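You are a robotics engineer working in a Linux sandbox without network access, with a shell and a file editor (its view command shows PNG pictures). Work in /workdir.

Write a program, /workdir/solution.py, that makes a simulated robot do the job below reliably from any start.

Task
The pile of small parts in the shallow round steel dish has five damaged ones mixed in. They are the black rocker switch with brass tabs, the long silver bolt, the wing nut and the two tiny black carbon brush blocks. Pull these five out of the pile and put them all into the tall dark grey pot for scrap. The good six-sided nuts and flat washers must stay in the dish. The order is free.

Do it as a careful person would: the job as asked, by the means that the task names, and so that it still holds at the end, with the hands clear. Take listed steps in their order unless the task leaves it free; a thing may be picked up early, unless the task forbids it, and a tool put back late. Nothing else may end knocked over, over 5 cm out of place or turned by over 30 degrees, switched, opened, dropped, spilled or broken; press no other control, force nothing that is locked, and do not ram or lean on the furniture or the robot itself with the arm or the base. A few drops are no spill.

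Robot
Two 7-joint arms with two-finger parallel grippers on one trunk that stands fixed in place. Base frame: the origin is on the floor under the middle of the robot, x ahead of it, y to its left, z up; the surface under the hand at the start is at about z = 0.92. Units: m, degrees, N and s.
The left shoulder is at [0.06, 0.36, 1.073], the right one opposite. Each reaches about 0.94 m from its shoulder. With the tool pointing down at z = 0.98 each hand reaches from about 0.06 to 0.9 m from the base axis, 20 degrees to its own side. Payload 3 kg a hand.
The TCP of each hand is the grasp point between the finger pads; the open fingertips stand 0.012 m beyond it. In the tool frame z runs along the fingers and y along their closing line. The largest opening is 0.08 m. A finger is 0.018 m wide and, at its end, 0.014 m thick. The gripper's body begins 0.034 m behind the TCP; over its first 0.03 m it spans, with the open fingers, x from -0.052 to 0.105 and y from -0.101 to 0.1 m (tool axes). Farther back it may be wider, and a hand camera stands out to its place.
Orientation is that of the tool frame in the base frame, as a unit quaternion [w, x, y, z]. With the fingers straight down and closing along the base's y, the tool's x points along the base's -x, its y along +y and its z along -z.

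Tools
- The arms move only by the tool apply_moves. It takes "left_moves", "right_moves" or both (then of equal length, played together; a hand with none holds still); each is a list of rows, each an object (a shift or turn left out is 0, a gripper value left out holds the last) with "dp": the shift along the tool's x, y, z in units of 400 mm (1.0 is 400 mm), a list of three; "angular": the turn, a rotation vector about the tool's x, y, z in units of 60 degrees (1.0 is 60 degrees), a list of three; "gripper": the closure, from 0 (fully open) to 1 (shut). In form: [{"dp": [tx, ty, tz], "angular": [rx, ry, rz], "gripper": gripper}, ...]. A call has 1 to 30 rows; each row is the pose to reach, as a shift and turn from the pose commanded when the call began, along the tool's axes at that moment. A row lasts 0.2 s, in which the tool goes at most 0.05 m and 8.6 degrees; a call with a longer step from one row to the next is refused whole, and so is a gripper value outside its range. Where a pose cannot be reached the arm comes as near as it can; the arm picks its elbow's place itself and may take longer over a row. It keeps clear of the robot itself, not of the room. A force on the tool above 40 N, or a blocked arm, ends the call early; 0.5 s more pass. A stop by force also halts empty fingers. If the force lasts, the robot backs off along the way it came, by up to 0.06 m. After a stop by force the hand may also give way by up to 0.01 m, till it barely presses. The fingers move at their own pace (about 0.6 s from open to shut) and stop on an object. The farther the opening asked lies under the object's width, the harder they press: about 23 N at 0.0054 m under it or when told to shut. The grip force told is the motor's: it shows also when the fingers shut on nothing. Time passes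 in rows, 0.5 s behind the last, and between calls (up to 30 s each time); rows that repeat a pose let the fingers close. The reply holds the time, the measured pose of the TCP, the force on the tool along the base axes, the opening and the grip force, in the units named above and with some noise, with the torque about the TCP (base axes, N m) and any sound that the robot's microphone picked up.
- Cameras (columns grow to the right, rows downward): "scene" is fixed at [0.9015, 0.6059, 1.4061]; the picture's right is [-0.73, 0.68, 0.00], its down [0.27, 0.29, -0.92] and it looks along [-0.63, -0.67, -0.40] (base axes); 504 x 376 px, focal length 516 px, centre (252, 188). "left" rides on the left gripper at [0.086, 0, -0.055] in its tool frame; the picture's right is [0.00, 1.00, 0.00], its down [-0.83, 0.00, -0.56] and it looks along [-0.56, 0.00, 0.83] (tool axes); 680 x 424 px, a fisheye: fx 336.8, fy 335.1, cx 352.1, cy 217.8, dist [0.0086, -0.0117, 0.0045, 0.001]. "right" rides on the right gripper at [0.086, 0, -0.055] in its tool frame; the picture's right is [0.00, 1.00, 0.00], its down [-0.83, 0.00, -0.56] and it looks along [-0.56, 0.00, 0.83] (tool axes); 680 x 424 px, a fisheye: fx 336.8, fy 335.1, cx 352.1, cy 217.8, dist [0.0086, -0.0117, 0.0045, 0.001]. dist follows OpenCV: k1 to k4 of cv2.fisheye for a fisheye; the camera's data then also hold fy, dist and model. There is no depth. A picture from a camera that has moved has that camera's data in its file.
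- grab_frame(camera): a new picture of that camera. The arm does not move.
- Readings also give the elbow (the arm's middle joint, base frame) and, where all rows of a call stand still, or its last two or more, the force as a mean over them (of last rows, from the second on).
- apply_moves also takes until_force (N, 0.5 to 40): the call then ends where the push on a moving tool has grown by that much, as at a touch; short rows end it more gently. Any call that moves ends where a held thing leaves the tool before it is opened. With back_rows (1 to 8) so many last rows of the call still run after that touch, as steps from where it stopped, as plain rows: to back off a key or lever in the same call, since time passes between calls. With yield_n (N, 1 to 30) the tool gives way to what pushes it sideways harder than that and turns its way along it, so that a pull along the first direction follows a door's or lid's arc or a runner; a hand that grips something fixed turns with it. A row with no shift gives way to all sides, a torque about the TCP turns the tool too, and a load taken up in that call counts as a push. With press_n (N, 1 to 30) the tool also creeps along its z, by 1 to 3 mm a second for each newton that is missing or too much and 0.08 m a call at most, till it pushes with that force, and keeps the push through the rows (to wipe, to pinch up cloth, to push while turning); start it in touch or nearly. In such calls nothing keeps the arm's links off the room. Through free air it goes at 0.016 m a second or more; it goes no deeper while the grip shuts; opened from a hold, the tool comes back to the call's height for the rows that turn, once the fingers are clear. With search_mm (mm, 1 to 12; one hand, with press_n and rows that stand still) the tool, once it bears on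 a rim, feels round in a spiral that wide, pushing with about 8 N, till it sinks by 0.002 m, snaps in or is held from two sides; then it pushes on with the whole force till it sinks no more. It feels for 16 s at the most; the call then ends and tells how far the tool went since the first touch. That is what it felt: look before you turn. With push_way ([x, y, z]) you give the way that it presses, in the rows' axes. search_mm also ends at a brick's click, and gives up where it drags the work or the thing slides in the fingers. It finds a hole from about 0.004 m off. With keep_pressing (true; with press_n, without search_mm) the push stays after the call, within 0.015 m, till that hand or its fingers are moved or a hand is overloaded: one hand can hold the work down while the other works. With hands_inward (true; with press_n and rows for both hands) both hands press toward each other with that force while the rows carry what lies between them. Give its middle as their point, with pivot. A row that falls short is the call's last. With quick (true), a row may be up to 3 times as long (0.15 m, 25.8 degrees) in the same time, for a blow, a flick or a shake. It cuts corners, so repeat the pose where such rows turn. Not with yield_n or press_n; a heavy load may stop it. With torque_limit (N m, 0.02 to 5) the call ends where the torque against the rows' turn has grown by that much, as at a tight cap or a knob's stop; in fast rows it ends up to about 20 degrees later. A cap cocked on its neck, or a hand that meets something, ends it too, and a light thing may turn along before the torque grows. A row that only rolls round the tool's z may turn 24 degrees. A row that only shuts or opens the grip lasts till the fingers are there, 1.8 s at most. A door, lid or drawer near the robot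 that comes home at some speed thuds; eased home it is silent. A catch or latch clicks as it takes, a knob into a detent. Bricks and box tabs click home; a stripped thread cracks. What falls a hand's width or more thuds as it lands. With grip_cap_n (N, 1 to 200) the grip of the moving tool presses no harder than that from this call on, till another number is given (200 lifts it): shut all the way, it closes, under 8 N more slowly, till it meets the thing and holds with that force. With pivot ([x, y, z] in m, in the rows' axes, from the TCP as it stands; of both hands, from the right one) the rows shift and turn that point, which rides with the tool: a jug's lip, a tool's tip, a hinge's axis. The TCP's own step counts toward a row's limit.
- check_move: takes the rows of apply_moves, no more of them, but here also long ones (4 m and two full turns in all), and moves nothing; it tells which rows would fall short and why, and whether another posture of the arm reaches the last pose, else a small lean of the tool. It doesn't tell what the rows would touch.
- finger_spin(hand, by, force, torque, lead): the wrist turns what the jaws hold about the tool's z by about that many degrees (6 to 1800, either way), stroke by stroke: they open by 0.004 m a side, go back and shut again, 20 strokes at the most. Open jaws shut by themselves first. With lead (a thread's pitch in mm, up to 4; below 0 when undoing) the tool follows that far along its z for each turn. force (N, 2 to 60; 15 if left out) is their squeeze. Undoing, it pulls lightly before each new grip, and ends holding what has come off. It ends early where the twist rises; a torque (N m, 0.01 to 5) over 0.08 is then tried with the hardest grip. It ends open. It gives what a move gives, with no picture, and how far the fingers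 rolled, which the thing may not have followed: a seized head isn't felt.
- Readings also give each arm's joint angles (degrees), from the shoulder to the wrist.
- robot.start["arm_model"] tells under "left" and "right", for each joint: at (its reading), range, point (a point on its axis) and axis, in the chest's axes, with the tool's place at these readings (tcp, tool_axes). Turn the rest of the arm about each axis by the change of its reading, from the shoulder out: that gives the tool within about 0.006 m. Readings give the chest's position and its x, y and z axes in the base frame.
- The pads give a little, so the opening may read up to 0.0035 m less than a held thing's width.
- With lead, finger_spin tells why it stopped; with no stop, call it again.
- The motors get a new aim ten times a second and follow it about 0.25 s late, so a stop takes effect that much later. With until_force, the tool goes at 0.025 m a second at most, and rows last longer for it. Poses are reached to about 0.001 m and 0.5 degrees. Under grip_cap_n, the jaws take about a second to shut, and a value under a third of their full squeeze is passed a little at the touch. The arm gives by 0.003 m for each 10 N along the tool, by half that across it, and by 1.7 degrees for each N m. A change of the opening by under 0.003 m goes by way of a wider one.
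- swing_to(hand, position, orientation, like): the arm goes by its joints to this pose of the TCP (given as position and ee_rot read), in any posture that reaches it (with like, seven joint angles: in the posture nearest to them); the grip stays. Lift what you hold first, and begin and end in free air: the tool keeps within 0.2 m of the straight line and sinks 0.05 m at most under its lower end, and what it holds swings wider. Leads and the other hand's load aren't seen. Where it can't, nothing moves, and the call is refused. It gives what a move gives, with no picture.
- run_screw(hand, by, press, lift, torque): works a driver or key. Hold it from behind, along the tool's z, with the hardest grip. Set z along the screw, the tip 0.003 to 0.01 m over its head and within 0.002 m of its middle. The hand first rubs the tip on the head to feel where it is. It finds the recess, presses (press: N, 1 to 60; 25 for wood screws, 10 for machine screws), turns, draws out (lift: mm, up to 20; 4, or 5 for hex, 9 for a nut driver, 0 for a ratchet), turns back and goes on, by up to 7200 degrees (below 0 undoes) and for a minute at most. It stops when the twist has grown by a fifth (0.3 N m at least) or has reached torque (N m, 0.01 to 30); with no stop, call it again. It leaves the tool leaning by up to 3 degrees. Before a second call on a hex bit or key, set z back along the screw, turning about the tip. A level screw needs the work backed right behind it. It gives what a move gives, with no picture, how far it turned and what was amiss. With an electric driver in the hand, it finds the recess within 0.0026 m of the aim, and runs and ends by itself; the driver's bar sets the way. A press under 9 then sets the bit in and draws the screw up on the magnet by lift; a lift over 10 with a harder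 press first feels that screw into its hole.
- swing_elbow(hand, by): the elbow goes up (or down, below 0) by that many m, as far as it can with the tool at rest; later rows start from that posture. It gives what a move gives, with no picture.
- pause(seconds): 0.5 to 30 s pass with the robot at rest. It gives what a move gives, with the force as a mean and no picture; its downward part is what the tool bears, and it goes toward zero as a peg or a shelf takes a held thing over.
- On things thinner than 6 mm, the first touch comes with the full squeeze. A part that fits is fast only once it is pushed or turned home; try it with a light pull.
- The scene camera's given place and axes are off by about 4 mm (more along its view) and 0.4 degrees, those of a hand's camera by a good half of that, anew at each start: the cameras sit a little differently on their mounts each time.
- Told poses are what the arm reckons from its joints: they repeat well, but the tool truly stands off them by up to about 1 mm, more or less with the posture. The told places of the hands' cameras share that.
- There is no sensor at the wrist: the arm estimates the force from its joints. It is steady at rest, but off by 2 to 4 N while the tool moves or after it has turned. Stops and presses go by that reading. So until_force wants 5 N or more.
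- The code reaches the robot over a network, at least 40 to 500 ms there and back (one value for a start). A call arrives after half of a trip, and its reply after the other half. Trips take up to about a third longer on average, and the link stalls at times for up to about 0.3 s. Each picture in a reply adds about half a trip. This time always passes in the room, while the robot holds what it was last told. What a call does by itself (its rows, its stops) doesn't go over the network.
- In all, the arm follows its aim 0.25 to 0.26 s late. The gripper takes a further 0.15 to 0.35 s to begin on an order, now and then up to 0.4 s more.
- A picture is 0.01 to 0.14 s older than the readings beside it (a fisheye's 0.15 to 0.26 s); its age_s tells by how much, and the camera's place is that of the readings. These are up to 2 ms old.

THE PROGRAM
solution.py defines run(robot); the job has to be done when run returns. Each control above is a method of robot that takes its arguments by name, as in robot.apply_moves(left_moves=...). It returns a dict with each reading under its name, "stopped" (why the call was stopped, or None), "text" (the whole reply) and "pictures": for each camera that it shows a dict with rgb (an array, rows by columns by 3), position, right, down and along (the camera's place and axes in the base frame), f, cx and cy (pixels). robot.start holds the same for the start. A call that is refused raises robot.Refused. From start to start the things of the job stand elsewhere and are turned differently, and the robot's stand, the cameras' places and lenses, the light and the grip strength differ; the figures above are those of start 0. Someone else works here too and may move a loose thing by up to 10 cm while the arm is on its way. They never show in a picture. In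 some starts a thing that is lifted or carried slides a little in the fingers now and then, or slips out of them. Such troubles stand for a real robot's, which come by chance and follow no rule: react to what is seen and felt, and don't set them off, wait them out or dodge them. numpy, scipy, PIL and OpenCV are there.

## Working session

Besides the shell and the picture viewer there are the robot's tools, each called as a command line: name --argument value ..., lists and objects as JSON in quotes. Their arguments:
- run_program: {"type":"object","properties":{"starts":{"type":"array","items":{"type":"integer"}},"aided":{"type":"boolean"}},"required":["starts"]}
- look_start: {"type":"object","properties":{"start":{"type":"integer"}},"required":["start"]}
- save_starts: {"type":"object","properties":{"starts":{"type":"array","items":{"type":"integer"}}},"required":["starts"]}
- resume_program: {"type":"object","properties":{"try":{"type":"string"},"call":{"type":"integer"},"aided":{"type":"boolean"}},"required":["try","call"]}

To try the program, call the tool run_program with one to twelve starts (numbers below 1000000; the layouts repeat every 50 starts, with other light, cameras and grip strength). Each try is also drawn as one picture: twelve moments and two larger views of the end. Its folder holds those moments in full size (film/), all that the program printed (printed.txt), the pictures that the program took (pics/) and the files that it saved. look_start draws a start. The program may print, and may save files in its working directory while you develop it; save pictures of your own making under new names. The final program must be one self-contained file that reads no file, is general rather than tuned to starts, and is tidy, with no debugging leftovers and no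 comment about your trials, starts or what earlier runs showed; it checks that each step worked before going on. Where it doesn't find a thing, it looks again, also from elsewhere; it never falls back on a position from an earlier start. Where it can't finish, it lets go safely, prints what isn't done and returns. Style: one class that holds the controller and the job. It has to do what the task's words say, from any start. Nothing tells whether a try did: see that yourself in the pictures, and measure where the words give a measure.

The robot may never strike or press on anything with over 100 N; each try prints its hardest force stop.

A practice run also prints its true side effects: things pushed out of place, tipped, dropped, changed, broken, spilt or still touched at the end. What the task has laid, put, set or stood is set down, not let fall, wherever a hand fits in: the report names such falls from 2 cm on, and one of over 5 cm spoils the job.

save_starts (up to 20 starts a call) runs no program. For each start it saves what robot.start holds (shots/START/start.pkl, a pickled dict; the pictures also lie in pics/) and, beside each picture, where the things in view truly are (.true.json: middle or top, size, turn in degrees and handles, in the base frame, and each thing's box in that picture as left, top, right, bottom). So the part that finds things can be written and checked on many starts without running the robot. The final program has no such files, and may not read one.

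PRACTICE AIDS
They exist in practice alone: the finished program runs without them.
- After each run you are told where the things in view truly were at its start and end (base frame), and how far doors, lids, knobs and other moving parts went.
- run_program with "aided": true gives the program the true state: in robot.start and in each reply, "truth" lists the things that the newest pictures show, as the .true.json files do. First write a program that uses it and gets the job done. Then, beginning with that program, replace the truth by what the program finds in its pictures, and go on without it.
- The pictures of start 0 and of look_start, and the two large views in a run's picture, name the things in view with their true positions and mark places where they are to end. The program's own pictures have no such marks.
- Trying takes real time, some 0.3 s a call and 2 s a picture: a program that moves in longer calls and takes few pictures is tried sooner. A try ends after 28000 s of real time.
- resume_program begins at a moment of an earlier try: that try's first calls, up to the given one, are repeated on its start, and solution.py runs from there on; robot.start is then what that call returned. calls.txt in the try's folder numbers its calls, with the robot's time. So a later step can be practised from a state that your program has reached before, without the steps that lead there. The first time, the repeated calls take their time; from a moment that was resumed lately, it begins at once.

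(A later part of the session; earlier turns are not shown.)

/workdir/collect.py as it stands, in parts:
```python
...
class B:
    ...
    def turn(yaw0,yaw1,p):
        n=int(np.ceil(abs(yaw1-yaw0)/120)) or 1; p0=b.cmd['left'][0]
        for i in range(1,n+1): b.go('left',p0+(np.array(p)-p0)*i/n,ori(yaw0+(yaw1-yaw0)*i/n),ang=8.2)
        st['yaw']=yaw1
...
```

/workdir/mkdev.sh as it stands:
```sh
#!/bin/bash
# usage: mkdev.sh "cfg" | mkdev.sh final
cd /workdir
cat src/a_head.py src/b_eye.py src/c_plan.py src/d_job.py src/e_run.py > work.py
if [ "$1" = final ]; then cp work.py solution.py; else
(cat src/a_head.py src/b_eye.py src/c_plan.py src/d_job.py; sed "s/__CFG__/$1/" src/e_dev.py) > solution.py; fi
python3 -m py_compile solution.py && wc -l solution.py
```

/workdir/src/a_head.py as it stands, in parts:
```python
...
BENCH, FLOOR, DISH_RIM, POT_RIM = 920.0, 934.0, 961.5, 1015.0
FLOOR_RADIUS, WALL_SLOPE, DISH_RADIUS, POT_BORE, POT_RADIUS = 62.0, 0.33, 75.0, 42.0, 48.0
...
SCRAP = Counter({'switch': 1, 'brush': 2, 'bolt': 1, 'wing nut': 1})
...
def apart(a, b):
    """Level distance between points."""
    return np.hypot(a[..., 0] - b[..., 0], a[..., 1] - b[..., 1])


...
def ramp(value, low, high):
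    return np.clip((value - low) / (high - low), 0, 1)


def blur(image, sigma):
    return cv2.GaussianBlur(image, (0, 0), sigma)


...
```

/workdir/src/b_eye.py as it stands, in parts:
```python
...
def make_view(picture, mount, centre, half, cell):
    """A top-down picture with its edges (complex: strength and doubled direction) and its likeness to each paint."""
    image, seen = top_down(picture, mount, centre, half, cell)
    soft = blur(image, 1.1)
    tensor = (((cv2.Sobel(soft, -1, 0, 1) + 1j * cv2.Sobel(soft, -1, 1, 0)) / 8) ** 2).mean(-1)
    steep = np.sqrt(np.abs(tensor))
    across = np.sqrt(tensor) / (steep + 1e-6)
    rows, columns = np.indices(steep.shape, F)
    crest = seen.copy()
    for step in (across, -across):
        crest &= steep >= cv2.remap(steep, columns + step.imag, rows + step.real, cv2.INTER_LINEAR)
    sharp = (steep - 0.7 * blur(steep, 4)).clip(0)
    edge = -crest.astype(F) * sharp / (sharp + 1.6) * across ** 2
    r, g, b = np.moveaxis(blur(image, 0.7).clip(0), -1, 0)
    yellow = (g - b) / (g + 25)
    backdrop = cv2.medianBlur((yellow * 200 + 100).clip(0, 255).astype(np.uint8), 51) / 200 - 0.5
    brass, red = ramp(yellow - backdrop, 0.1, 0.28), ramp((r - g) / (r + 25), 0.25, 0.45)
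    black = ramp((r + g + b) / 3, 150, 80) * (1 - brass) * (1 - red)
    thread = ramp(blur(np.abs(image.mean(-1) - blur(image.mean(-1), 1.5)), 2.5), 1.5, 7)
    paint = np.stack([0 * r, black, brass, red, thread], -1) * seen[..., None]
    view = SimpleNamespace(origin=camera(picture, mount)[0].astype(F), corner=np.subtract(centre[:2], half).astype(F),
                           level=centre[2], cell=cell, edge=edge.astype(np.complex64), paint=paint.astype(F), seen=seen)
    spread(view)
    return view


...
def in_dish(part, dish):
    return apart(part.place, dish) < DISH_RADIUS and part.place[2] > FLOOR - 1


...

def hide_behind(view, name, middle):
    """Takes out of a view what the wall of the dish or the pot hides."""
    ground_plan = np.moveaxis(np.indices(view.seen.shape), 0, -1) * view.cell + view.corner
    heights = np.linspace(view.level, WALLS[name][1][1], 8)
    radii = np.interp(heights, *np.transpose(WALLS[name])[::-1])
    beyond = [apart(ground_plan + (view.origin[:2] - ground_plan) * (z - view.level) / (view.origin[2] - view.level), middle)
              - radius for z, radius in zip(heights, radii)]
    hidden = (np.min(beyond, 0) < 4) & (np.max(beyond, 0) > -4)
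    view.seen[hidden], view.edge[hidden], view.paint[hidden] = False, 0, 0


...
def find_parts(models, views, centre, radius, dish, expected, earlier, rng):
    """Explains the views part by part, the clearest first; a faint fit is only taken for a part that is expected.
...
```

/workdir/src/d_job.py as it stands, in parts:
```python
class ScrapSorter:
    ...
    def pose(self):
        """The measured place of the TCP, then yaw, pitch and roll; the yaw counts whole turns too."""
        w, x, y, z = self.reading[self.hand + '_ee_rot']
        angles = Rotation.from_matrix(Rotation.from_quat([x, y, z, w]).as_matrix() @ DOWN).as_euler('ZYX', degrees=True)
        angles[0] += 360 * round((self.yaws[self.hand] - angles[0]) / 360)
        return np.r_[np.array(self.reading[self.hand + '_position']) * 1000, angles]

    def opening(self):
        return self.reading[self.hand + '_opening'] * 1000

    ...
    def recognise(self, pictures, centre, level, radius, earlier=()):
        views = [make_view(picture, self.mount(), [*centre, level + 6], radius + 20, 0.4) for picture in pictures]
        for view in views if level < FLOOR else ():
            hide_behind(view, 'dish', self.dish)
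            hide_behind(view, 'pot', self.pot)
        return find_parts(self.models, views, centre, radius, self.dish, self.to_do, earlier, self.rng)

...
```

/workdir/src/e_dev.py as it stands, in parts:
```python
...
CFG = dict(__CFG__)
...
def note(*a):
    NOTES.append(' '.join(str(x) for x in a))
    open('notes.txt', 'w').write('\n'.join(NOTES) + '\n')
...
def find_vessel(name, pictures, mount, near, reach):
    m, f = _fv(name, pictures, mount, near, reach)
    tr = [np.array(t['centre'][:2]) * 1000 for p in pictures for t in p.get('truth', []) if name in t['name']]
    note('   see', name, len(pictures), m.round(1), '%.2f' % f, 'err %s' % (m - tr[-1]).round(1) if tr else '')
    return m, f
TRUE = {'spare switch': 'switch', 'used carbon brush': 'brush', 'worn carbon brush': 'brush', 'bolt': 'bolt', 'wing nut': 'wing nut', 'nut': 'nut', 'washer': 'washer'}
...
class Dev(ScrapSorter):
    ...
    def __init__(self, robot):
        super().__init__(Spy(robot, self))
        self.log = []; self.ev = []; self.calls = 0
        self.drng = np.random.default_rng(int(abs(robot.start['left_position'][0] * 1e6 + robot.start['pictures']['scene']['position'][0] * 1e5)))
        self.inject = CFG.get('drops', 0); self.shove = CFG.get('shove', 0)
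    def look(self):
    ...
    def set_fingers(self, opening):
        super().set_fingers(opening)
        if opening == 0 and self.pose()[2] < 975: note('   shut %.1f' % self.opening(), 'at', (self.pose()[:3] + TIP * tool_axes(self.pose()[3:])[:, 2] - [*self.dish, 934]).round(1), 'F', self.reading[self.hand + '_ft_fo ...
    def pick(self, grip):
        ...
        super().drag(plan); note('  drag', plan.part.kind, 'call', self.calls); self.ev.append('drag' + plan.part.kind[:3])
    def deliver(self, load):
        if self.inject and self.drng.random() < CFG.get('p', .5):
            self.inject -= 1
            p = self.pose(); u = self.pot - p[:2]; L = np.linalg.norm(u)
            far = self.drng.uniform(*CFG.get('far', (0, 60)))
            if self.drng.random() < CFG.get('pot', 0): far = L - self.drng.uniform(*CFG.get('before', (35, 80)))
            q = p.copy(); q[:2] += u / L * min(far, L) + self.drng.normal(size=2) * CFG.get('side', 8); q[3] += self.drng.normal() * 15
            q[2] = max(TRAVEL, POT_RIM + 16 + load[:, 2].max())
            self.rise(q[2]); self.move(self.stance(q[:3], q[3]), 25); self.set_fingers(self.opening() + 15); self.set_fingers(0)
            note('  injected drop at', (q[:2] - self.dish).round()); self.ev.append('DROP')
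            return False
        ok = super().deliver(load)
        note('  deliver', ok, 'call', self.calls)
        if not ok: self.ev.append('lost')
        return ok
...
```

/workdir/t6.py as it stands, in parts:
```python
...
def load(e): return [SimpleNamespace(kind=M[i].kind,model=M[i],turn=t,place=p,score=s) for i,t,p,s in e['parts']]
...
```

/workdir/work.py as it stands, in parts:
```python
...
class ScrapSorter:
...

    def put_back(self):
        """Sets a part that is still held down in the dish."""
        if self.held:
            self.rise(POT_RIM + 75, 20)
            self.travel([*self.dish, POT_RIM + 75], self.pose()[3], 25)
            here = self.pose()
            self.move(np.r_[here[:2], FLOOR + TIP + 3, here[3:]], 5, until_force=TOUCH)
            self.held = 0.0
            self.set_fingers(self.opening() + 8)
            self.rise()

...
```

```bash
cd /workdir; sed -n 28,42p runs/021_start5/calls.txt | cut -c1-250; grep -h -B1 "pick wing nut .* OK [12]\." runs/*/notes.txt | grep -v "^--" | paste - - | awk '{print $2, $(NF-2)}' | tr '\n' ';'; for r in 021_start5 020_start46 019_start21 018_start7; do grep -m1 "plan wing" runs/$r/notes.txt | cut -c1-150; done
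```

```text
28 58.8 s grab_frame
29 60.8 s apply_moves
30 63.6 s apply_moves
31 65.0 s apply_moves
32 66.6 s apply_moves
33 68.0 s apply_moves
34 68.8 s apply_moves
35 71.9 s apply_moves
36 73.5 s pause
37 75.1 s apply_moves
38 77.1 s apply_moves
39 80.9 s apply_moves
40 81.0 s grab_frame
41 83.5 s apply_moves
42 83.6 s grab_frame
2.0 2.0;2.2 2.2;2.0 2.0;2.2 2.2;2.2 2.2;2.1 2.1;2.4 2.4;2.3 2.3;2.1 2.1;2.0 2.0;2.4 2.4;2.0 2.0;1.9 1.9;2.4 2.4;2.2 2.2;2.1 2.1;2.2 1.8;2.1 2.1;2.2 2.2;2.0 2.0;2.3 2.3;2.2 1.9;2.1 2.1;2.2 2.2;2.2 2.2;2.1 2.1;1.7 1.7;2.2 2.2;2.0 2.0;1.8 1.8;1.8 1.8;2.2 2.2;2.1 2.1;2.1 2.1;2.1 2.1;2.1 2.1;2.2 2.2;2.0 2.0;1.9 1.9;   plan wing nut 0.62 at [-45.4   9.   10.6] ang [-86.   4. -11.] op 8.7 sl -0.32 w 3.0/3.6 | hold 0.29 entry 0.10 fit 0.06 ground 0.08 lean 0.06
   plan wing nut 0.66 at [-46.1   9.4  11. ] ang [-86.   6. -12.] op 8.0 sl -0.24 w 2.9/3.6 | hold 0.30 entry 0.12 fit 0.08 ground 0.08 lean 0.06
   plan wing nut 0.66 at [-45.1   8.8  11.2] ang [-82.   1. -11.] op 8.8 sl -0.38 w 3.0/3.6 | hold 0.32 entry 0.12 fit 0.06 ground 0.07 lean 0.06
   plan wing nut 0.61 at [-44.1   9.4   9.8] ang [94. -3. 10.] op 10.3 sl 0.40 w 3.0/3.6 | hold 0.25 entry 0.11 fit 0.06 ground 0.08 lean 0.06
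```

```bash
cd /workdir; grep -l "data/" *.py; cat t2.py | head -40; ls data | head -3; ls data | wc -l
```

```text
dev.py
ev.py
mk.py
pv.py
t2.py
t3.py
t5.py
from ring import *
import pickle,glob,time
from cam import grid,save
np.set_printoptions(suppress=True,precision=2,linewidth=200)
cv2.setNumThreads(1)
ims=[]
for f in sorted(glob.glob('runs/009_start*/log.pkl')):
    L=pickle.load(open(f,'rb')); name=f.split('/')[1].replace('_start','_')
    m=pickle.load(open(glob.glob(f'data/{name}_0*')[0],'rb'))['mount']
    o=[]
    for r in [r for r in L if r['tag'] in('pot2',)][:4]:
        tr=[np.array(t['centre'][:2])*1000 for t in r['truth'] if 'pot' in t['name']]
        if not tr: continue
        p=r['pictures']['left']
        c,sc,per,sh=find_round('pot',[p],m,tr[0]+[20,30],100)
        o.append('err %s sc %.2f %.2f'%((c-tr[0]).round(1),sc,sh[0]))
    im=top_down(p,m,[*tr[0],1015],70,0.35)[0].clip(0,255).astype(np.uint8)
    for rr in(42,47.8):
        for a in np.arange(0,6.28,.2): cv2.circle(im,(int(200+rr/.35*np.cos(a)),int(200+rr/.35*np.sin(a))),1,(0,255,0),-1)
    ims.append(im)
    print(name,' | '.join(o))
save('v/a.png',grid(ims,4))
009_12_0s0.pkl
009_12_1odd.pkl
009_1_0s0.pkl
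56
```

```bash
cd /workdir; cat t3.py; echo ------; cat t5.py
```

```text
from ring import *
import ring
import pickle,glob,time
np.set_printoptions(suppress=True,precision=2,linewidth=200)
cv2.setNumThreads(1)
S=[]
for f in sorted(glob.glob('runs/009_start*/log.pkl')+glob.glob('runs/01[23]_start*/log.pkl')):
    L=pickle.load(open(f,'rb')); name=f.split('/')[1].replace('_start','_')
    m=pickle.load(open(glob.glob(f'data/{name}_0*')[0],'rb'))['mount']
    for r in [r for r in L if r['tag'] in('pot2','pot','after','over')]:
        tr=[np.array(t['centre'][:2])*1000 for t in r['truth'] if 'pot' in t['name']]
        if tr and 'left' in r['pictures']: S.append((name,r['tag'],r['pictures']['left'],m,tr[0]))
rs=np.arange(40,51,.5)
a=np.arange(120)*np.pi/60
for z in(1011,1012,1013,1014):
  prof=0
  for name,tag,p,m,c in S[::2]:
    v=make_view(p,m,[*c,z],70,0.4)
    u=np.rint((70+rs[:,None]*np.cos(a))/.4).astype(int); w=np.rint((70+rs[:,None]*np.sin(a))/.4).astype(int)
    prof=prof-(v.edge[u,w]*np.exp(-2j*a)).real.mean(1)
  print(z,(prof/len(S)*200).round().astype(int))
print('    ',rs)
for circ in ([(47.3,1013),(44.3,1013)],[(47.7,1012),(44.4,1013)],[(47.7,1012),(44.4,1012)]):
  ring.CIRCLES['pot']=circ
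  E=[]
  for name,tag,p,m,c in S[::2]:
    e,sc,per,sh=find_round('pot',[p],m,c+[10,13],30); E.append([*(e-c),sc])
    if sc<.3 or np.abs(e-c).max()>2.5: print('   ',name,tag,e-c,sc,sh)
  E=np.array(E); print(circ,len(E),E.mean(0),E.std(0),np.abs(E).max(0),E[:,2].min())
------
import work as W, pickle, glob, time, numpy as np, sys
from work import *
np.set_printoptions(suppress=True,precision=2,linewidth=200); cv2.setNumThreads(1)
rng=np.random.default_rng(0); t=time.time()
M=[build_model(k,s,rng) for k,s in shapes().items()]; print(time.time()-t)
D=pickle.load(open('data/012_13_0s0.pkl','rb'))
d0=np.array([t for t in D['truth'] if 'dish' in t['name']][0]['centre'][:2])*1000
print(calibrate(D['pics'],d0),D['mount'])
dish,fit=find_vessel('dish',D['pics'],D['mount'],d0+[5,8],21); print(dish-d0,fit)
t=time.time()
views=[make_view(p,D['mount'],[*dish,940],90,.4) for p in D['pics']]
P=find_parts(M,views,dish,70,dish,SCRAP,[],rng); print(time.time()-t,[(p.kind,round(float(p.score),2)) for p in P])
for p in P:
    if p.kind in SCRAP:
        t=time.time(); g=plan_grip(p,P,dish,dish+[0,300],'left',[],rng); print(p.kind,round(time.time()-t,1),g.cost,g.row-[*dish,934,0,0,0,0,0])
        A=tool_axes(g.row[3:6]); load=(placed(p,p.model.feet)-g.row[:3]+TIP*A[:,2])@A; print(plan_release(load,g.width+6,tool_axes([0,0,0])))
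```

```bash
cd /workdir; python3 - <<'E'
def sub(path, old, new):
    s=open(path).read(); assert s.count(old)==1,(path,old,s.count(old)); open(path,'w').write(s.replace(old,new))
B='src/b_eye.py'; C='src/c_plan.py'; D='src/d_job.py'; A='src/a_head.py'
sub(B,"""    thread = ramp(blur(np.abs(image.mean(-1) - blur(image.mean(-1), 1.5)), 2.5), 1.5, 7)
""","""    texture = blur(np.abs(image.mean(-1) - blur(image.mean(-1), 1.5)), 2.5)
    thread = ramp(texture / max(np.percentile(texture * seen, 95), 7), 0.125, 0.58)
""")
sub(B,'''def hide_behind(view, name, middle):
    """Takes out of a view what the wall of the dish or the pot hides."""
''','''def hide_behind(view, name, middle, keep_inside=False):
    """Takes the dish or the pot out of a view, with all that it hides."""
''')
sub(B,"""    hidden = (np.min(beyond, 0) < 4) & (np.max(beyond, 0) > -4)
""","""    hidden = (np.min(beyond, 0) < 4) & ~(keep_inside & (np.max(beyond, 0) < -4))
""")
sub(B,"apart(part.place, dish) < DISH_RADIUS and part.place[2]","apart(part.place, dish) < DISH_RADIUS - 5 and part.place[2]")
sub(D,"hide_behind(view, 'pot', self.pot)","hide_behind(view, 'pot', self.pot, keep_inside=level > BENCH)")
E_='src/e_dev.py'
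sub(E_,"""        super().set_fingers(opening)
""","""        if opening > 0 and self.pot is not None and apart(self.pose(), self.pot) < 30: note('   release at opening %.1f' % self.opening())
        super().set_fingers(opening)
""")
E
cat > t14.py <<'E'
from t10 import *
def judge(P,T,centre):
    o=[];hit=set()
    for p in P:
        c=p.place+(p.turn@[0,2.3,0] if p.kind=='switch' else 0)
        d=[np.linalg.norm((np.array(t['centre'])*1000-c)*[1,1,.5]) if TRUE[t['name']]==p.kind else 99 for t in T]+[99]
        s='%s%d'%(p.kind[:3],(p.score-p.doubt)*100)
        if min(d)<5:
            hit.add(int(np.argmin(d)))
            if p.kind in SCRAP: o.append(s)
        else: o.append('FALSE:'+s)
    for i,t in enumerate(T):
        if i not in hit and apart(np.array(t['centre'])*1000,centre)<70: o.append('MISS:'+t['name'][:4])
    return ' '.join(o)
def doit(f):
    D=pickle.load(open(f,'rb'))
    d0=np.array([t for t in D['truth'] if 'dish' in t['name']][0]['centre'][:2])*1000
    dish,fit=find_vessel('dish',D['pics'],D['mount'],d0+[5,8],21)
    T=[t for t in D['truth'] if t['name'] in TRUE]
    views=[make_view(p,D['mount'],[*dish,940],90,.4) for p in D['pics']]
    P=find_parts(M,views,dish,70,dish,SCRAP,[],np.random.default_rng(1))
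    return f[5:-4]+' '+judge(P,T,dish)
def logged(a):
    f,k=a.split(':'); e=pickle.load(open(f'runs/{f}/log.pkl','rb'))[int(k)]
    views=[make_view(p,e['mount'],[*e['centre'],940],90,.4) for p in e['pics']]
    P=find_parts(M,views,e['dish'],70,e['dish'],SCRAP,[],np.random.default_rng(1))
    return a+' '+judge(P,e['truth'],e['dish'])
if __name__=='__main__':
    with Pool(2) as p:
        for r in p.imap(logged,['021_start41:0','021_start41:1','021_start41:5','021_start41:23','021_start41:24','020_start30:0','021_start22:0','021_start22:7','021_start4:18','021_start4:5']): print(r,flush=True)
        for r in p.imap(doit,sorted(glob.glob('data/*.pkl'))): print(r,flush=True)
E
export OMP_NUM_THREADS=1 OPENBLAS_NUM_THREADS=1; ./mkdev.sh "drops=0"; time timeout 570 python3 t14.py
```

```text
1395 solution.py
021_start41:0 swi42 bru36 win43 bol32 bru23
021_start41:1 swi43 bru36 bol30 bru25
021_start41:5 bol32
021_start41:23 bol35
021_start41:24 
020_start30:0 swi42 win44 bru36 bol33 bru23
021_start22:0 swi49 bru40 win45 bol36 bru27
021_start22:7 
021_start4:18 
021_start4:5 swi43 win43 bru32 MISS:worn
009_12_0s0 swi42 bru38 win41 bol34 bru26
009_12_1odd swi38 bru23
009_1_0s0 swi42 bru41 bol40 win43 bru28
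009_1_1odd bru27 FALSE:bru12
009_2_0s0 swi41 bru35 bol36 win39 bru25
009_3_0s0 swi45 bru40 win44 bol39 bru30
009_3_1odd FALSE:bru10 MISS:spar MISS:bolt MISS:worn MISS:used MISS:wing MISS:nut MISS:wash MISS:wash MISS:wash MISS:nut MISS:nut MISS:wash
009_5_0s0 swi40 bru36 bol39 win40 bru24
009_5_1odd bru34 FALSE:bru8
009_6_0s0 swi42 bru35 win40 bol35 bru25
009_6_1odd bru26
009_8_0s0 swi39 bru36 win42 bol35 bru27
009_8_1odd swi35 win41 bru28 bol24 bru18
009_8_2odd swi32 win35 bru25 MISS:worn MISS:nut
009_8_3odd swi32 bru23 win24 MISS:worn MISS:nut MISS:nut
009_8_4odd swi39 bru11 MISS:worn MISS:nut
009_8_5odd bru23 bru18
012_13_0s0 swi43 bru36 win44 bol35 bru25
012_13_1s1 swi43 bru43 bol43 win45 bru25
012_13_2s2 swi42 bru44 bol41 win43 bru25
012_13_3s3 swi41 bru38 win39 bol29 bru9
012_13_4s4 swi42 bru41 bol42 win40 bru21
012_14_0s0 swi28 bru29 win36 bol29 bru24
012_14_1s1 swi34 win39 bol32 bru25 MISS:used MISS:wash MISS:wash
012_14_2s2 swi26 bol32 win29 bru14 MISS:used MISS:wash MISS:wash MISS:wash
012_14_3s3 swi35 bol34 MISS:worn MISS:used MISS:wing MISS:wash MISS:nut MISS:wash
012_14_4s4 swi33 bol35 win37 bru13 MISS:used MISS:wash MISS:nut MISS:wash MISS:wash
012_15_0s0 swi40 bru37 win42 bru26 bol28
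012_15_1s1 swi42 bru41 win45 bol32 bru26
012_15_2s2 swi44 bru42 bol35 win35 bru26
012_15_3s3 swi43 bru41 bol37 bru27 win31
012_15_4s4 swi46 bru43 bol36 win34 MISS:worn
012_16_0s0 swi47 bru40 win47 bol40 bru27
012_16_1s1 swi44 bol48 win44 bru29 bru17
012_16_2s2 swi46 bol39 bru33 bru19 win25
012_16_3s3 swi46 bol42 bru23 win29 bru18
012_16_4s4 swi45 bol39 bru24 win28 bru19
012_17_0s0 swi45 bru38 win42 bol37 bru27
012_17_1s1 swi44 bru40 bol43 win42 bru14
012_17_2s2 swi33 bol38 bru33 win25 bru13
012_17_3s3 swi32 bol34 bru30 win30 bru20
012_17_4s4 swi29 bru33 bol33 win32 bru19
012_18_0s0 swi35 win43 bru32 bol32 bru26
012_18_1s1 swi38 bol37 win39 bru29 bru24
012_18_2s2 swi33 bru35 bol37 win36 bru17 MISS:wash
012_18_3s3 swi36 bol39 bru34 win35 bru18 MISS:wash
012_18_4s4 swi37 bru36 bol36 bru30 win31 MISS:wash
013_19_0s0 swi41 bru34 win42 bol31 bru24
013_19_1bench1 swi34 win39 bru18
013_19_2bench4 swi13 MISS:worn MISS:nut MISS:nut
013_21_0s0 swi29 win38 bru30 bol31 bru24
013_21_1bench1 swi24 win37 FALSE:bol17 FALSE:nut24 MISS:worn MISS:nut MISS:nut
013_21_2bench4 swi27
013_22_0s0 swi44 bru37 win45 bol38 bru28
013_22_1bench1 swi35 win39 bru13
013_22_2bench4 swi32 FALSE:bru12 MISS:worn
real	5m47.679s
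user	11m10.417s
sys	0m1.255s
```

```bash
cd /workdir; python3 - <<'E'
def sub(path, old, new):
    s=open(path).read(); assert s.count(old)==1,(path,old,s.count(old)); open(path,'w').write(s.replace(old,new))
E_='src/e_dev.py'
sub(E_,"""    def deliver(self, load):
""","""    def put_back(self):
        held = self.held; super().put_back()
        if held: note('  put back'); self.ev.append('PUTBACK')
    def deliver(self, load):
        if not self.inject and self.back and self.prng.random() < .3:
            self.back -= 1
            return False
""")
sub(E_,"self.shove = CFG.get('shove', 0)","self.shove = CFG.get('shove', 0); self.back = CFG.get('back', 0); self.prng = np.random.default_rng(int(abs(robot.start['left_position'][1] * 1e6)))")
E
./mkdev.sh "drops=1,p=.5,pot=.55,before=(42,72),far=(0,100),side=12,shove=1,limit=1700,back=1"
```

```text
1401 solution.py
```

run_program --starts '[9,11,22,27,7,25,35,43,49,16]' --aided true

```text
start 9: the program ran to its end; ended at 647 s after 309 calls; force stops 0; side effects: none; picture: runs/022_start9/film.png
truly, at the start (base frame, m): spare switch middle [0.502, -0.08, 0.941], turned 90.0 degrees; steel quench pot middle [0.462, 0.125, 0.968], turned -47.0 degrees; bolt middle [0.569, -0.048, 0.943], turned 88.0 degrees; worn carbon brush middle [0.486, -0.076, 0.941], turned 91.0 degrees; used carbon brush middle [0.492, -0.017, 0.942], turned 90.0 degrees; wing nut middle [0.472, -0.05, 0.944], turned 90.0 degrees; nut middle [0.538, -0.095, 0.938], turned 90.0 degrees; spare switch rocker middle [0.513, -0.08, 0.941], turned to -10.0 degrees (shut -10.0, open 10.0); washer middle [0.55, -0.064, 0.935], turned 90.0 degrees; nut middle [0.519, -0.062, 0.938], turned 90.0 degrees; steel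 parts dish middle [0.52, -0.05, 0.941], turned 90.0 degrees; washer middle [0.55, -0.036, 0.935], turned 90.0 degrees; nut middle [0.519, -0.038, 0.938], turned 90.0 degrees; flat screwdriver middle [0.759, -0.183, 0.93], turned -70.0 degrees; dusting brush middle [0.66, -0.41, 0.928], turned 98.0 degrees; washer middle [0.532, -0.006, 0.935], turned 90.0 degrees
truly, at the end (base frame, m): steel quench pot middle [0.462, 0.126, 0.968], turned -47.0 degrees; top right small parts cabinet drawer middle [0.4, -0.644, 1.089], slid to 0.0 (shut 0.0, open 0.125); middle right small parts cabinet drawer middle [0.4, -0.644, 1.018], slid to 0.0 (shut 0.0, open 0.125); top middle small parts cabinet drawer middle [0.4, -0.74, 1.089], slid to 0.0 (shut 0.0, open 0.125); bottom right small parts cabinet drawer middle [0.4, -0.644, 0.948], slid to 0.0 (shut 0.0, open 0.125); middle middle small parts cabinet drawer middle [0.4, -0.74, 1.018], slid to 0.0 (shut 0.0, open 0.125)
truly, parts that move: spare switch rocker turns from -10 (shut) to 10 (open) degrees: -10 at the start, -10 to -10 on the way, -10 at the end; top right small parts cabinet drawer slides from 0 (shut) to 125 (open) mm: 0 at the start, 0 to 0 on the way, 0 at the end; middle right small parts cabinet drawer slides from 0 (shut) to 125 (open) mm: 0 at the start, 0 to 0 on the way, 0 at the end; top middle small parts cabinet drawer slides from 0 (shut) to 125 (open) mm: 0 at the start, 0 to 0 on the way, 0 at the end; bottom right small parts cabinet drawer slides from 0 (shut) to 125 (open) mm: 0 at the start, 0 to 0 on the way, 0 at the end; middle middle small parts cabinet drawer slides from 0 (shut) to 125 (open) mm: 0 at the start, 0 to 0 on the way, 0 at the end; brush box flap turns from 0 (shut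) to 130 (open) degrees: -0 at the start, -0 to -0 on the way, -0 at the end
Done: the five damaged parts are in the pot.
+win65 dragbol SHOVEpot +bol16 DROP +bru21 +swi49 +bru34 b slip !!bol74 b +bol58 stop PUTBACK Mnut Mnut +bol4 | clock 646.7 cpu 151

start 11: the program ran to its end; ended at 1459 s after 677 calls; force stops 0; side effects: none; picture: runs/022_start11/film.png
truly, at the start (base frame, m): spare switch middle [0.452, -0.03, 0.941], turned 90.0 degrees; steel quench pot middle [0.419, 0.149, 0.968], turned 21.0 degrees; bolt middle [0.519, 0.002, 0.943], turned 88.0 degrees; worn carbon brush middle [0.436, -0.027, 0.941], turned 91.0 degrees; used carbon brush middle [0.442, 0.033, 0.942], turned 90.0 degrees; wing nut middle [0.422, 0.0, 0.944], turned 90.0 degrees; nut middle [0.488, -0.045, 0.938], turned 90.0 degrees; spare switch rocker middle [0.462, -0.031, 0.941], turned to -10.0 degrees (shut -10.0, open 10.0); nut middle [0.469, -0.012, 0.938], turned 90.0 degrees; washer middle [0.5, -0.014, 0.935], turned 90.0 degrees; steel parts dish middle [0.47, 0.0, 0.941], turned 90.0 degrees; nut middle [0.469, 0.012, 0.938], turned 90.0 degrees; washer middle [0.5, 0.014, 0.935], turned 90.0 degrees; dusting brush middle [0.61, -0.36, 0.928], turned 98.0 degrees; washer middle [0.482, 0.044, 0.935], turned 90.0 degrees; pin spanner middle [0.681, 0.143, 0.924], turned 96.0 degrees
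truly, at the end (base frame, m): steel quench pot middle [0.42, 0.149, 0.968], turned 22.0 degrees; steel flat bar middle [0.54, -0.46, 0.924], turned 90.0 degrees
truly, parts that move: spare switch rocker turns from -10 (shut) to 10 (open) degrees: -10 at the start, -10 to -10 on the way, -10 at the end; top right small parts cabinet drawer slides from 0 (shut) to 125 (open) mm: 0 at the start, 0 to 0 on the way, 0 at the end; middle right small parts cabinet drawer slides from 0 (shut) to 125 (open) mm: 0 at the start, 0 to 0 on the way, 0 at the end; top middle small parts cabinet drawer slides from 0 (shut) to 125 (open) mm: 0 at the start, 0 to 0 on the way, 0 at the end; bottom right small parts cabinet drawer slides from 0 (shut) to 125 (open) mm: 0 at the start, 0 to 0 on the way, 0 at the end; middle middle small parts cabinet drawer slides from 0 (shut) to 125 (open) mm: 0 at the start, 0 to 0 on the way, 0 at the end; brush box flap turns from 0 (shut) to 130 (open) degrees: -0 at the start, -0 to -0 on the way, -0 at the end; combination pliers handle turns from 0 (shut) to 32 (open) degrees: 0 at the start, 0 to 0 on the way, 0 at the end
Not done; not seen to reach the pot: wing nut
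SHOVEdish dragwin dragwin +win36 DROP dragbol +bol10 stop PUTBACK Mnut Mnut +bol11 +bru21 +swi48 +bru25 Mwin b b b b b b b b Mnut Mnut POT b b b b b b b b b b b b b b Mnut POT Mnut POT | clock 1459.2 cpu 498

start 22: the program ran to its end; ended at 992 s after 453 calls; force stops 0; side effects: none; picture: runs/022_start22/film.png
truly, at the start (base frame, m): spare switch middle [0.452, -0.08, 0.941], turned 90.0 degrees; steel quench pot middle [0.329, 0.131, 0.968], turned 127.0 degrees; bolt middle [0.519, -0.048, 0.943], turned 88.0 degrees; worn carbon brush middle [0.436, -0.077, 0.941], turned 91.0 degrees; used carbon brush middle [0.442, -0.017, 0.942], turned 90.0 degrees; wing nut middle [0.422, -0.05, 0.944], turned 90.0 degrees; dusting brush middle [0.61, -0.41, 0.928], turned 98.0 degrees; pin spanner middle [0.681, 0.093, 0.924], turned 96.0 degrees; grinder plug middle [0.76, 0.259, 0.933], turned 110.0 degrees; washer middle [0.482, -0.006, 0.935], turned 90.0 degrees; steel flat bar middle [0.54, -0.51, 0.924], turned 90.0 degrees; flat screwdriver middle [0.708, -0.183, 0.93], turned -70.0 degrees; combination pliers handle middle [0.747, 0.366, 0.929], turned to 0.0 degrees (shut 0.0, open 32.0); washer middle [0.5, -0.036, 0.935], turned 90.0 degrees; nut middle [0.469, -0.038, 0.938], turned 90.0 degrees; combination pliers middle [0.732, 0.393, 0.929], turned -2.0 degrees
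truly, at the end (base frame, m): steel quench pot middle [0.329, 0.131, 0.968], turned 127.0 degrees; steel flat bar middle [0.54, -0.51, 0.924], turned 90.0 degrees
truly, parts that move: combination pliers handle turns from 0 (shut) to 32 (open) degrees: 0 at the start, 0 to 0 on the way, 0 at the end; top right small parts cabinet drawer slides from 0 (shut) to 125 (open) mm: 0 at the start, 0 to 0 on the way, 0 at the end; middle right small parts cabinet drawer slides from 0 (shut) to 125 (open) mm: 0 at the start, 0 to 0 on the way, 0 at the end; top middle small parts cabinet drawer slides from 0 (shut) to 125 (open) mm: 0 at the start, 0 to 0 on the way, 0 at the end; bottom right small parts cabinet drawer slides from 0 (shut) to 125 (open) mm: 0 at the start, 0 to 0 on the way, 0 at the end; spare switch rocker turns from -10 (shut) to 10 (open) degrees: -10 at the start, -10 to -10 on the way, -10 at the end; brush box flap turns from 0 (shut) to 130 (open) degrees: -0 at the start, -0 to -0 on the way, -0 at the end; middle middle small parts cabinet drawer slides from 0 (shut) to 125 (open) mm: 0 at the start, 0 to 0 on the way, 0 at the end
Done: the five damaged parts are in the pot.
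SHOVEdish !!win66 +win76 +bru16 DROP dragbol +bol27 +swi49 +bru34 b b +bru47 stop PUTBACK b b b b b b b b Mspa Mbol POT +bru27 | clock 991.7 cpu 293

start 27: the program ran to its end; ended at 981 s after 458 calls; force stops 0; side effects: none; picture: runs/022_start27/film.png
truly, at the start (base frame, m): spare switch middle [0.452, -0.08, 0.941], turned 90.0 degrees; steel quench pot middle [0.374, 0.114, 0.968], turned -25.0 degrees; bolt middle [0.519, -0.048, 0.943], turned 88.0 degrees; worn carbon brush middle [0.436, -0.076, 0.941], turned 91.0 degrees; used carbon brush middle [0.442, -0.017, 0.942], turned 90.0 degrees; wing nut middle [0.422, -0.05, 0.944], turned 90.0 degrees; washer middle [0.482, -0.006, 0.935], turned 90.0 degrees; nut middle [0.469, -0.038, 0.938], turned 90.0 degrees; washer middle [0.5, -0.036, 0.935], turned 90.0 degrees; steel parts dish middle [0.47, -0.05, 0.941], turned 90.0 degrees; nut middle [0.469, -0.062, 0.938], turned 90.0 degrees; washer middle [0.5, -0.064, 0.935], turned 90.0 degrees; spare switch rocker middle [0.463, -0.08, 0.941], turned to -10.0 degrees (shut -10.0, open 10.0); nut middle [0.488, -0.095, 0.938], turned 90.0 degrees; pin spanner middle [0.681, 0.093, 0.924], turned 96.0 degrees; dusting brush middle [0.61, -0.41, 0.928], turned 98.0 degrees
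truly, at the end (base frame, m): steel quench pot middle [0.392, 0.149, 0.968], turned -25.0 degrees; top right small parts cabinet drawer middle [0.35, -0.644, 1.089], slid to 0.0 (shut 0.0, open 0.125); middle right small parts cabinet drawer middle [0.35, -0.644, 1.018], slid to 0.0 (shut 0.0, open 0.125); bottom right small parts cabinet drawer middle [0.35, -0.644, 0.948], slid to 0.0 (shut 0.0, open 0.125); middle middle small parts cabinet drawer middle [0.35, -0.74, 1.018], slid to 0.0 (shut 0.0, open 0.125); steel flat bar middle [0.54, -0.51, 0.924], turned 90.0 degrees
truly, parts that move: spare switch rocker turns from -10 (shut) to 10 (open) degrees: -10 at the start, -10 to -10 on the way, -10 at the end; top right small parts cabinet drawer slides from 0 (shut) to 125 (open) mm: 0 at the start, 0 to 0 on the way, 0 at the end; middle right small parts cabinet drawer slides from 0 (shut) to 125 (open) mm: 0 at the start, 0 to 0 on the way, 0 at the end; top middle small parts cabinet drawer slides from 0 (shut) to 125 (open) mm: 0 at the start, 0 to 0 on the way, 0 at the end; bottom right small parts cabinet drawer slides from 0 (shut) to 125 (open) mm: 0 at the start, 0 to 0 on the way, 0 at the end; brush box flap turns from 0 (shut) to 130 (open) degrees: -0 at the start, -0 to -0 on the way, -0 at the end; middle middle small parts cabinet drawer slides from 0 (shut) to 125 (open) mm: 0 at the start, 0 to 0 on the way, 0 at the end
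Done: the five damaged parts are in the pot.
+win76 DROP SHOVEpot +bru18 stop PUTBACK dragbol +bol16 +swi48 +bru34 b b slide b +win44 b b b b b b b b Mbol Mwor POT +bru22 | clock 981.2 cpu 324

start 7: the program ran to its end; ended at 858 s after 375 calls; force stops 0; side effects: none; picture: runs/022_start7/film.png
truly, at the start (base frame, m): spare switch middle [0.602, -0.23, 0.941], turned 90.0 degrees; steel quench pot middle [0.666, 0.18, 0.968], turned -92.0 degrees; bolt middle [0.669, -0.198, 0.943], turned 88.0 degrees; worn carbon brush middle [0.586, -0.226, 0.941], turned 91.0 degrees; used carbon brush middle [0.592, -0.167, 0.942], turned 90.0 degrees; wing nut middle [0.572, -0.2, 0.944], turned 90.0 degrees; spare switch rocker middle [0.613, -0.23, 0.941], turned to -10.0 degrees (shut -10.0, open 10.0); nut middle [0.638, -0.245, 0.938], turned 90.0 degrees; nut middle [0.619, -0.212, 0.938], turned 90.0 degrees; washer middle [0.632, -0.156, 0.935], turned 90.0 degrees; washer middle [0.65, -0.214, 0.935], turned 90.0 degrees; steel parts dish middle [0.62, -0.2, 0.941], turned 90.0 degrees; nut middle [0.619, -0.188, 0.938], turned 90.0 degrees
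truly, at the end (base frame, m): spare switch middle [0.679, 0.229, 0.936], turned 101.0 degrees; steel quench pot middle [0.664, 0.22, 0.968], turned -93.0 degrees; bolt middle [0.661, 0.229, 0.933], turned 95.0 degrees; worn carbon brush middle [0.63, 0.227, 0.927], turned 32.0 degrees; used carbon brush middle [0.641, 0.224, 0.927], turned -109.0 degrees; wing nut middle [0.69, 0.211, 0.935], turned -9.0 degrees
truly, parts that move: spare switch rocker turns from -10 (shut) to 10 (open) degrees: -10 at the start, -10 to -10 on the way, -10 at the end; combination pliers handle turns from 0 (shut) to 32 (open) degrees: 0 at the start, 0 to 0 on the way, 0 at the end; brush box flap turns from 0 (shut) to 130 (open) degrees: -0 at the start, -0 to -0 on the way, -0 at the end
Done: the five damaged parts are in the pot.
SHOVEpot +win61 +bru16 DROP dragbol slip !!bol15 +bol38 stop PUTBACK Mnut Mnut +bol25 +swi49 +bru35 b b b slide b +bru38 | clock 857.6 cpu 206

start 25: the program ran to its end; ended at 719 s after 290 calls; force stops 0; side effects: none; picture: runs/022_start25/film.png
truly, at the start (base frame, m): spare switch middle [0.452, -0.08, 0.941], turned 90.0 degrees; steel quench pot middle [0.48, 0.179, 0.968], turned 60.0 degrees; bolt middle [0.519, -0.048, 0.943], turned 88.0 degrees; worn carbon brush middle [0.436, -0.077, 0.941], turned 91.0 degrees; used carbon brush middle [0.442, -0.017, 0.942], turned 90.0 degrees; wing nut middle [0.422, -0.05, 0.944], turned 90.0 degrees; pin spanner middle [0.681, 0.093, 0.924], turned 96.0 degrees; grinder plug middle [0.76, 0.259, 0.933], turned 110.0 degrees; washer middle [0.482, -0.006, 0.935], turned 90.0 degrees; washer middle [0.5, -0.036, 0.935], turned 90.0 degrees; nut middle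 [0.469, -0.038, 0.938], turned 90.0 degrees; nut middle [0.488, -0.095, 0.938], turned 90.0 degrees; combination pliers handle middle [0.747, 0.366, 0.929], turned to 0.0 degrees (shut 0.0, open 32.0); washer middle [0.5, -0.064, 0.935], turned 90.0 degrees; spare switch rocker middle [0.462, -0.081, 0.941], turned to -10.0 degrees (shut -10.0, open 10.0); steel parts dish middle [0.47, -0.05, 0.941], turned 90.0 degrees
truly, at the end (base frame, m): steel quench pot middle [0.48, 0.179, 0.968], turned 60.0 degrees; steel flat bar middle [0.54, -0.51, 0.924], turned 90.0 degrees
truly, parts that move: combination pliers handle turns from 0 (shut) to 32 (open) degrees: 0 at the start, 0 to 0 on the way, 0 at the end; spare switch rocker turns from -10 (shut) to 10 (open) degrees: -10 at the start, -10 to -10 on the way, -10 at the end; top right small parts cabinet drawer slides from 0 (shut) to 125 (open) mm: 0 at the start, 0 to 0 on the way, 0 at the end; middle right small parts cabinet drawer slides from 0 (shut) to 125 (open) mm: 0 at the start, 0 to 0 on the way, 0 at the end; bottom right small parts cabinet drawer slides from 0 (shut) to 125 (open) mm: 0 at the start, 0 to 0 on the way, 0 at the end; middle middle small parts cabinet drawer slides from 0 (shut) to 125 (open) mm: 0 at the start, 0 to 0 on the way, 0 at the end; brush box flap turns from 0 (shut) to 130 (open) degrees: -0 at the start, -0 to -0 on the way, -0 at the end
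Done: the five damaged parts are in the pot.
+win68 +bru16 dragbol +bol16 DROP SHOVEdish !!bol10 +bol10 +swi48 stop PUTBACK Mnut +swi24 +bru35 | clock 719.1 cpu 138

start 35: the program ran to its end; ended at 788 s after 347 calls; force stops 0; side effects: none; picture: runs/022_start35/film.png
truly, at the start (base frame, m): spare switch middle [0.452, -0.08, 0.941], turned 90.0 degrees; steel quench pot middle [0.298, 0.292, 0.968], turned -93.0 degrees; bolt middle [0.519, -0.048, 0.943], turned 88.0 degrees; worn carbon brush middle [0.436, -0.077, 0.941], turned 91.0 degrees; used carbon brush middle [0.442, -0.017, 0.942], turned 90.0 degrees; wing nut middle [0.422, -0.05, 0.944], turned 90.0 degrees; dusting brush middle [0.61, -0.41, 0.928], turned 98.0 degrees; flat screwdriver middle [0.708, -0.183, 0.93], turned -70.0 degrees; grinder plug middle [0.76, 0.259, 0.933], turned 110.0 degrees; nut middle [0.488, -0.095, 0.938], turned 90.0 degrees; spare switch rocker middle [0.462, -0.081, 0.941], turned to -10.0 degrees (shut -10.0, open 10.0); pin spanner middle [0.681, 0.093, 0.924], turned 96.0 degrees; washer middle [0.5, -0.064, 0.935], turned 90.0 degrees; steel flat bar middle [0.54, -0.51, 0.924], turned 90.0 degrees; combination pliers handle middle [0.747, 0.366, 0.929], turned to 0.0 degrees (shut 0.0, open 32.0); nut middle [0.469, -0.062, 0.938], turned 90.0 degrees
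truly, at the end (base frame, m): steel quench pot middle [0.294, 0.291, 0.968], turned -94.0 degrees; steel flat bar middle [0.54, -0.51, 0.924], turned 90.0 degrees
truly, parts that move: spare switch rocker turns from -10 (shut) to 10 (open) degrees: -10 at the start, -10 to -10 on the way, -10 at the end; combination pliers handle turns from 0 (shut) to 32 (open) degrees: 0 at the start, 0 to 0 on the way, 0 at the end; middle right small parts cabinet drawer slides from 0 (shut) to 125 (open) mm: 0 at the start, 0 to 0 on the way, 0 at the end; bottom right small parts cabinet drawer slides from 0 (shut) to 125 (open) mm: 0 at the start, 0 to 0 on the way, 0 at the end; diagonal pliers handle turns from 0 (shut) to 32 (open) degrees: 0 at the start, 0 to 0 on the way, 0 at the end; brush box flap turns from 0 (shut) to 130 (open) degrees: -0 at the start, -0 to -0 on the way, -0 at the end
Done: the five damaged parts are in the pot.
+win71 DROP +bru16 SHOVEdish dragbol dragbol +bol13 stop PUTBACK Mnut Mnut +bol12 Mwor stop !!swi29 +swi71 +bru34 b slide b +win89 | clock 788.0 cpu 208

start 43: the program ran to its end; ended at 733 s after 354 calls; force stops 0; side effects: none; picture: runs/022_start43/film.png
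truly, at the start (base frame, m): spare switch middle [0.452, -0.08, 0.941], turned 90.0 degrees; steel quench pot middle [0.341, 0.239, 0.968], turned 16.0 degrees; bolt middle [0.519, -0.048, 0.943], turned 88.0 degrees; worn carbon brush middle [0.436, -0.076, 0.941], turned 91.0 degrees; used carbon brush middle [0.442, -0.017, 0.942], turned 90.0 degrees; wing nut middle [0.422, -0.05, 0.944], turned 90.0 degrees; nut middle [0.488, -0.095, 0.938], turned 90.0 degrees; spare switch rocker middle [0.463, -0.08, 0.941], turned to -10.0 degrees (shut -10.0, open 10.0); washer middle [0.5, -0.064, 0.935], turned 90.0 degrees; nut middle [0.469, -0.062, 0.938], turned 90.0 degrees; steel parts dish middle [0.47, -0.05, 0.941], turned 90.0 degrees; washer middle [0.5, -0.036, 0.935], turned 90.0 degrees; nut middle [0.469, -0.038, 0.938], turned 90.0 degrees; washer middle [0.482, -0.006, 0.935], turned 90.0 degrees; flat screwdriver middle [0.709, -0.183, 0.93], turned -70.0 degrees; pin spanner middle [0.681, 0.093, 0.924], turned 96.0 degrees
truly, at the end (base frame, m): steel quench pot middle [0.304, 0.258, 0.968], turned 14.0 degrees; top right small parts cabinet drawer middle [0.35, -0.644, 1.089], slid to 0.0 (shut 0.0, open 0.125); middle right small parts cabinet drawer middle [0.35, -0.644, 1.018], slid to 0.0 (shut 0.0, open 0.125); top middle small parts cabinet drawer middle [0.35, -0.74, 1.089], slid to 0.0 (shut 0.0, open 0.125); bottom right small parts cabinet drawer middle [0.35, -0.644, 0.948], slid to 0.0 (shut 0.0, open 0.125); middle middle small parts cabinet drawer middle [0.35, -0.74, 1.018], slid to 0.0 (shut 0.0, open 0.125); steel flat bar middle [0.54, -0.51, 0.924], turned 90.0 degrees
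truly, parts that move: spare switch rocker turns from -10 (shut) to 10 (open) degrees: -10 at the start, -10 to -9.9 on the way, -10 at the end; top right small parts cabinet drawer slides from 0 (shut) to 125 (open) mm: 0 at the start, 0 to 0 on the way, 0 at the end; middle right small parts cabinet drawer slides from 0 (shut) to 125 (open) mm: 0 at the start, 0 to 0 on the way, 0 at the end; top middle small parts cabinet drawer slides from 0 (shut) to 125 (open) mm: 0 at the start, 0 to 0 on the way, 0 at the end; bottom right small parts cabinet drawer slides from 0 (shut) to 125 (open) mm: 0 at the start, 0 to 0 on the way, 0 at the end; combination pliers handle turns from 0 (shut) to 32 (open) degrees: 0 at the start, 0 to 0 on the way, 0 at the end; brush box flap turns from 0 (shut) to 130 (open) degrees: -0 at the start, -0 to -0 on the way, -0 at the end; middle middle small parts cabinet drawer slides from 0 (shut) to 125 (open) mm: 0 at the start, 0 to 0 on the way, 0 at the end
Done: the five damaged parts are in the pot.
+win56 DROP +bru15 stop PUTBACK SHOVEpot +bru7 dragbol +bol26 +swi47 +bru21 b slide b !!win28 b b +win21 | clock 732.6 cpu 193

start 49: the program ran to its end; ended at 690 s after 316 calls; force stops 0; side effects: none; picture: runs/022_start49/film.png
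truly, at the start (base frame, m): spare switch middle [0.452, -0.03, 0.941], turned 90.0 degrees; steel quench pot middle [0.515, 0.426, 0.968], turned 151.0 degrees; bolt middle [0.519, 0.002, 0.943], turned 88.0 degrees; worn carbon brush middle [0.436, -0.027, 0.941], turned 91.0 degrees; used carbon brush middle [0.442, 0.033, 0.942], turned 90.0 degrees; wing nut middle [0.422, 0.0, 0.944], turned 90.0 degrees; nut middle [0.488, -0.045, 0.938], turned 90.0 degrees; spare switch rocker middle [0.462, -0.031, 0.941], turned to -10.0 degrees (shut -10.0, open 10.0); washer middle [0.5, -0.014, 0.935], turned 90.0 degrees; nut middle [0.469, -0.012, 0.938], turned 90.0 degrees; steel parts dish middle [0.47, 0.0, 0.941], turned 90.0 degrees; nut middle [0.469, 0.012, 0.938], turned 90.0 degrees; washer middle [0.5, 0.014, 0.935], turned 90.0 degrees; dusting brush middle [0.61, -0.36, 0.928], turned 98.0 degrees; flat screwdriver middle [0.708, -0.133, 0.93], turned -70.0 degrees; washer middle [0.482, 0.044, 0.935], turned 90.0 degrees
truly, at the end (base frame, m): steel quench pot middle [0.515, 0.426, 0.968], turned 151.0 degrees; steel flat bar middle [0.54, -0.46, 0.924], turned 90.0 degrees
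truly, parts that move: spare switch rocker turns from -10 (shut) to 10 (open) degrees: -10 at the start, -10 to -9.9 on the way, -9.9 at the end; top right small parts cabinet drawer slides from 0 (shut) to 125 (open) mm: 0 at the start, 0 to 0 on the way, 0 at the end; middle right small parts cabinet drawer slides from 0 (shut) to 125 (open) mm: 0 at the start, 0 to 0 on the way, 0 at the end; bottom right small parts cabinet drawer slides from 0 (shut) to 125 (open) mm: 0 at the start, 0 to 0 on the way, 0 at the end; middle middle small parts cabinet drawer slides from 0 (shut) to 125 (open) mm: 0 at the start, 0 to 0 on the way, 0 at the end; combination pliers handle turns from 0 (shut) to 32 (open) degrees: 0 at the start, 0 to 0 on the way, 0 at the end; bottom middle small parts cabinet drawer slides from 0 (shut) to 125 (open) mm: 0 at the start, 0 to 0 on the way, 0 at the end; brush box flap turns from 0 (shut) to 130 (open) degrees: -0 at the start, -0 to -0 on the way, -0 at the end
Done: the five damaged parts are in the pot.
!!win54 +win34 DROP SHOVEdish !!bru15 +bru15 dragbol +bol17 +swi48 +bru27 b b +win26 | clock 689.7 cpu 154

start 16: the program ran to its end; ended at 532 s after 255 calls; force stops 0; side effects: none; picture: runs/022_start16/film.png
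truly, at the start (base frame, m): spare switch middle [0.452, -0.08, 0.941], turned 90.0 degrees; steel quench pot middle [0.532, 0.159, 0.968], turned 115.0 degrees; bolt middle [0.519, -0.048, 0.943], turned 88.0 degrees; worn carbon brush middle [0.436, -0.076, 0.941], turned 91.0 degrees; used carbon brush middle [0.442, -0.017, 0.942], turned 90.0 degrees; wing nut middle [0.422, -0.05, 0.944], turned 90.0 degrees; grinder plug middle [0.76, 0.259, 0.933], turned 110.0 degrees; combination pliers handle middle [0.747, 0.366, 0.929], turned to 0.0 degrees (shut 0.0, open 32.0); combination pliers middle [0.732, 0.394, 0.929], turned -2.0 degrees; pin spanner middle [0.681, 0.093, 0.924], turned 96.0 degrees; insulating tape middle [0.75, 0.47, 0.929], turned 90.0 degrees; diagonal pliers middle [0.876, 0.254, 0.929], turned 81.0 degrees; nut middle [0.488, -0.095, 0.938], turned 90.0 degrees; spare switch rocker middle [0.463, -0.08, 0.941], turned to -10.0 degrees (shut -10.0, open 10.0); nut middle [0.469, -0.062, 0.938], turned 90.0 degrees; washer middle [0.5, -0.064, 0.935], turned 90.0 degrees
truly, at the end (base frame, m): steel quench pot middle [0.532, 0.159, 0.968], turned 115.0 degrees; steel flat bar middle [0.54, -0.51, 0.924], turned 90.0 degrees
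truly, parts that move: combination pliers handle turns from 0 (shut) to 32 (open) degrees: 0 at the start, 0 to 0 on the way, 0 at the end; spare switch rocker turns from -10 (shut) to 10 (open) degrees: -10 at the start, -10 to -10 on the way, -10 at the end; top right small parts cabinet drawer slides from 0 (shut) to 125 (open) mm: 0 at the start, 0 to 0 on the way, 0 at the end; middle right small parts cabinet drawer slides from 0 (shut) to 125 (open) mm: 0 at the start, 0 to 0 on the way, 0 at the end; top middle small parts cabinet drawer slides from 0 (shut) to 125 (open) mm: 0 at the start, 0 to 0 on the way, 0 at the end; bottom right small parts cabinet drawer slides from 0 (shut) to 125 (open) mm: 0 at the start, 0 to 0 on the way, 0 at the end; brush box flap turns from 0 (shut) to 130 (open) degrees: -0 at the start, -0 to -0 on the way, -0 at the end
Done: the five damaged parts are in the pot.
SHOVEpot +win64 DROP +bru16 dragbol +bol17 +swi48 +bru34 b b +win31 | clock 531.6 cpu 126
```

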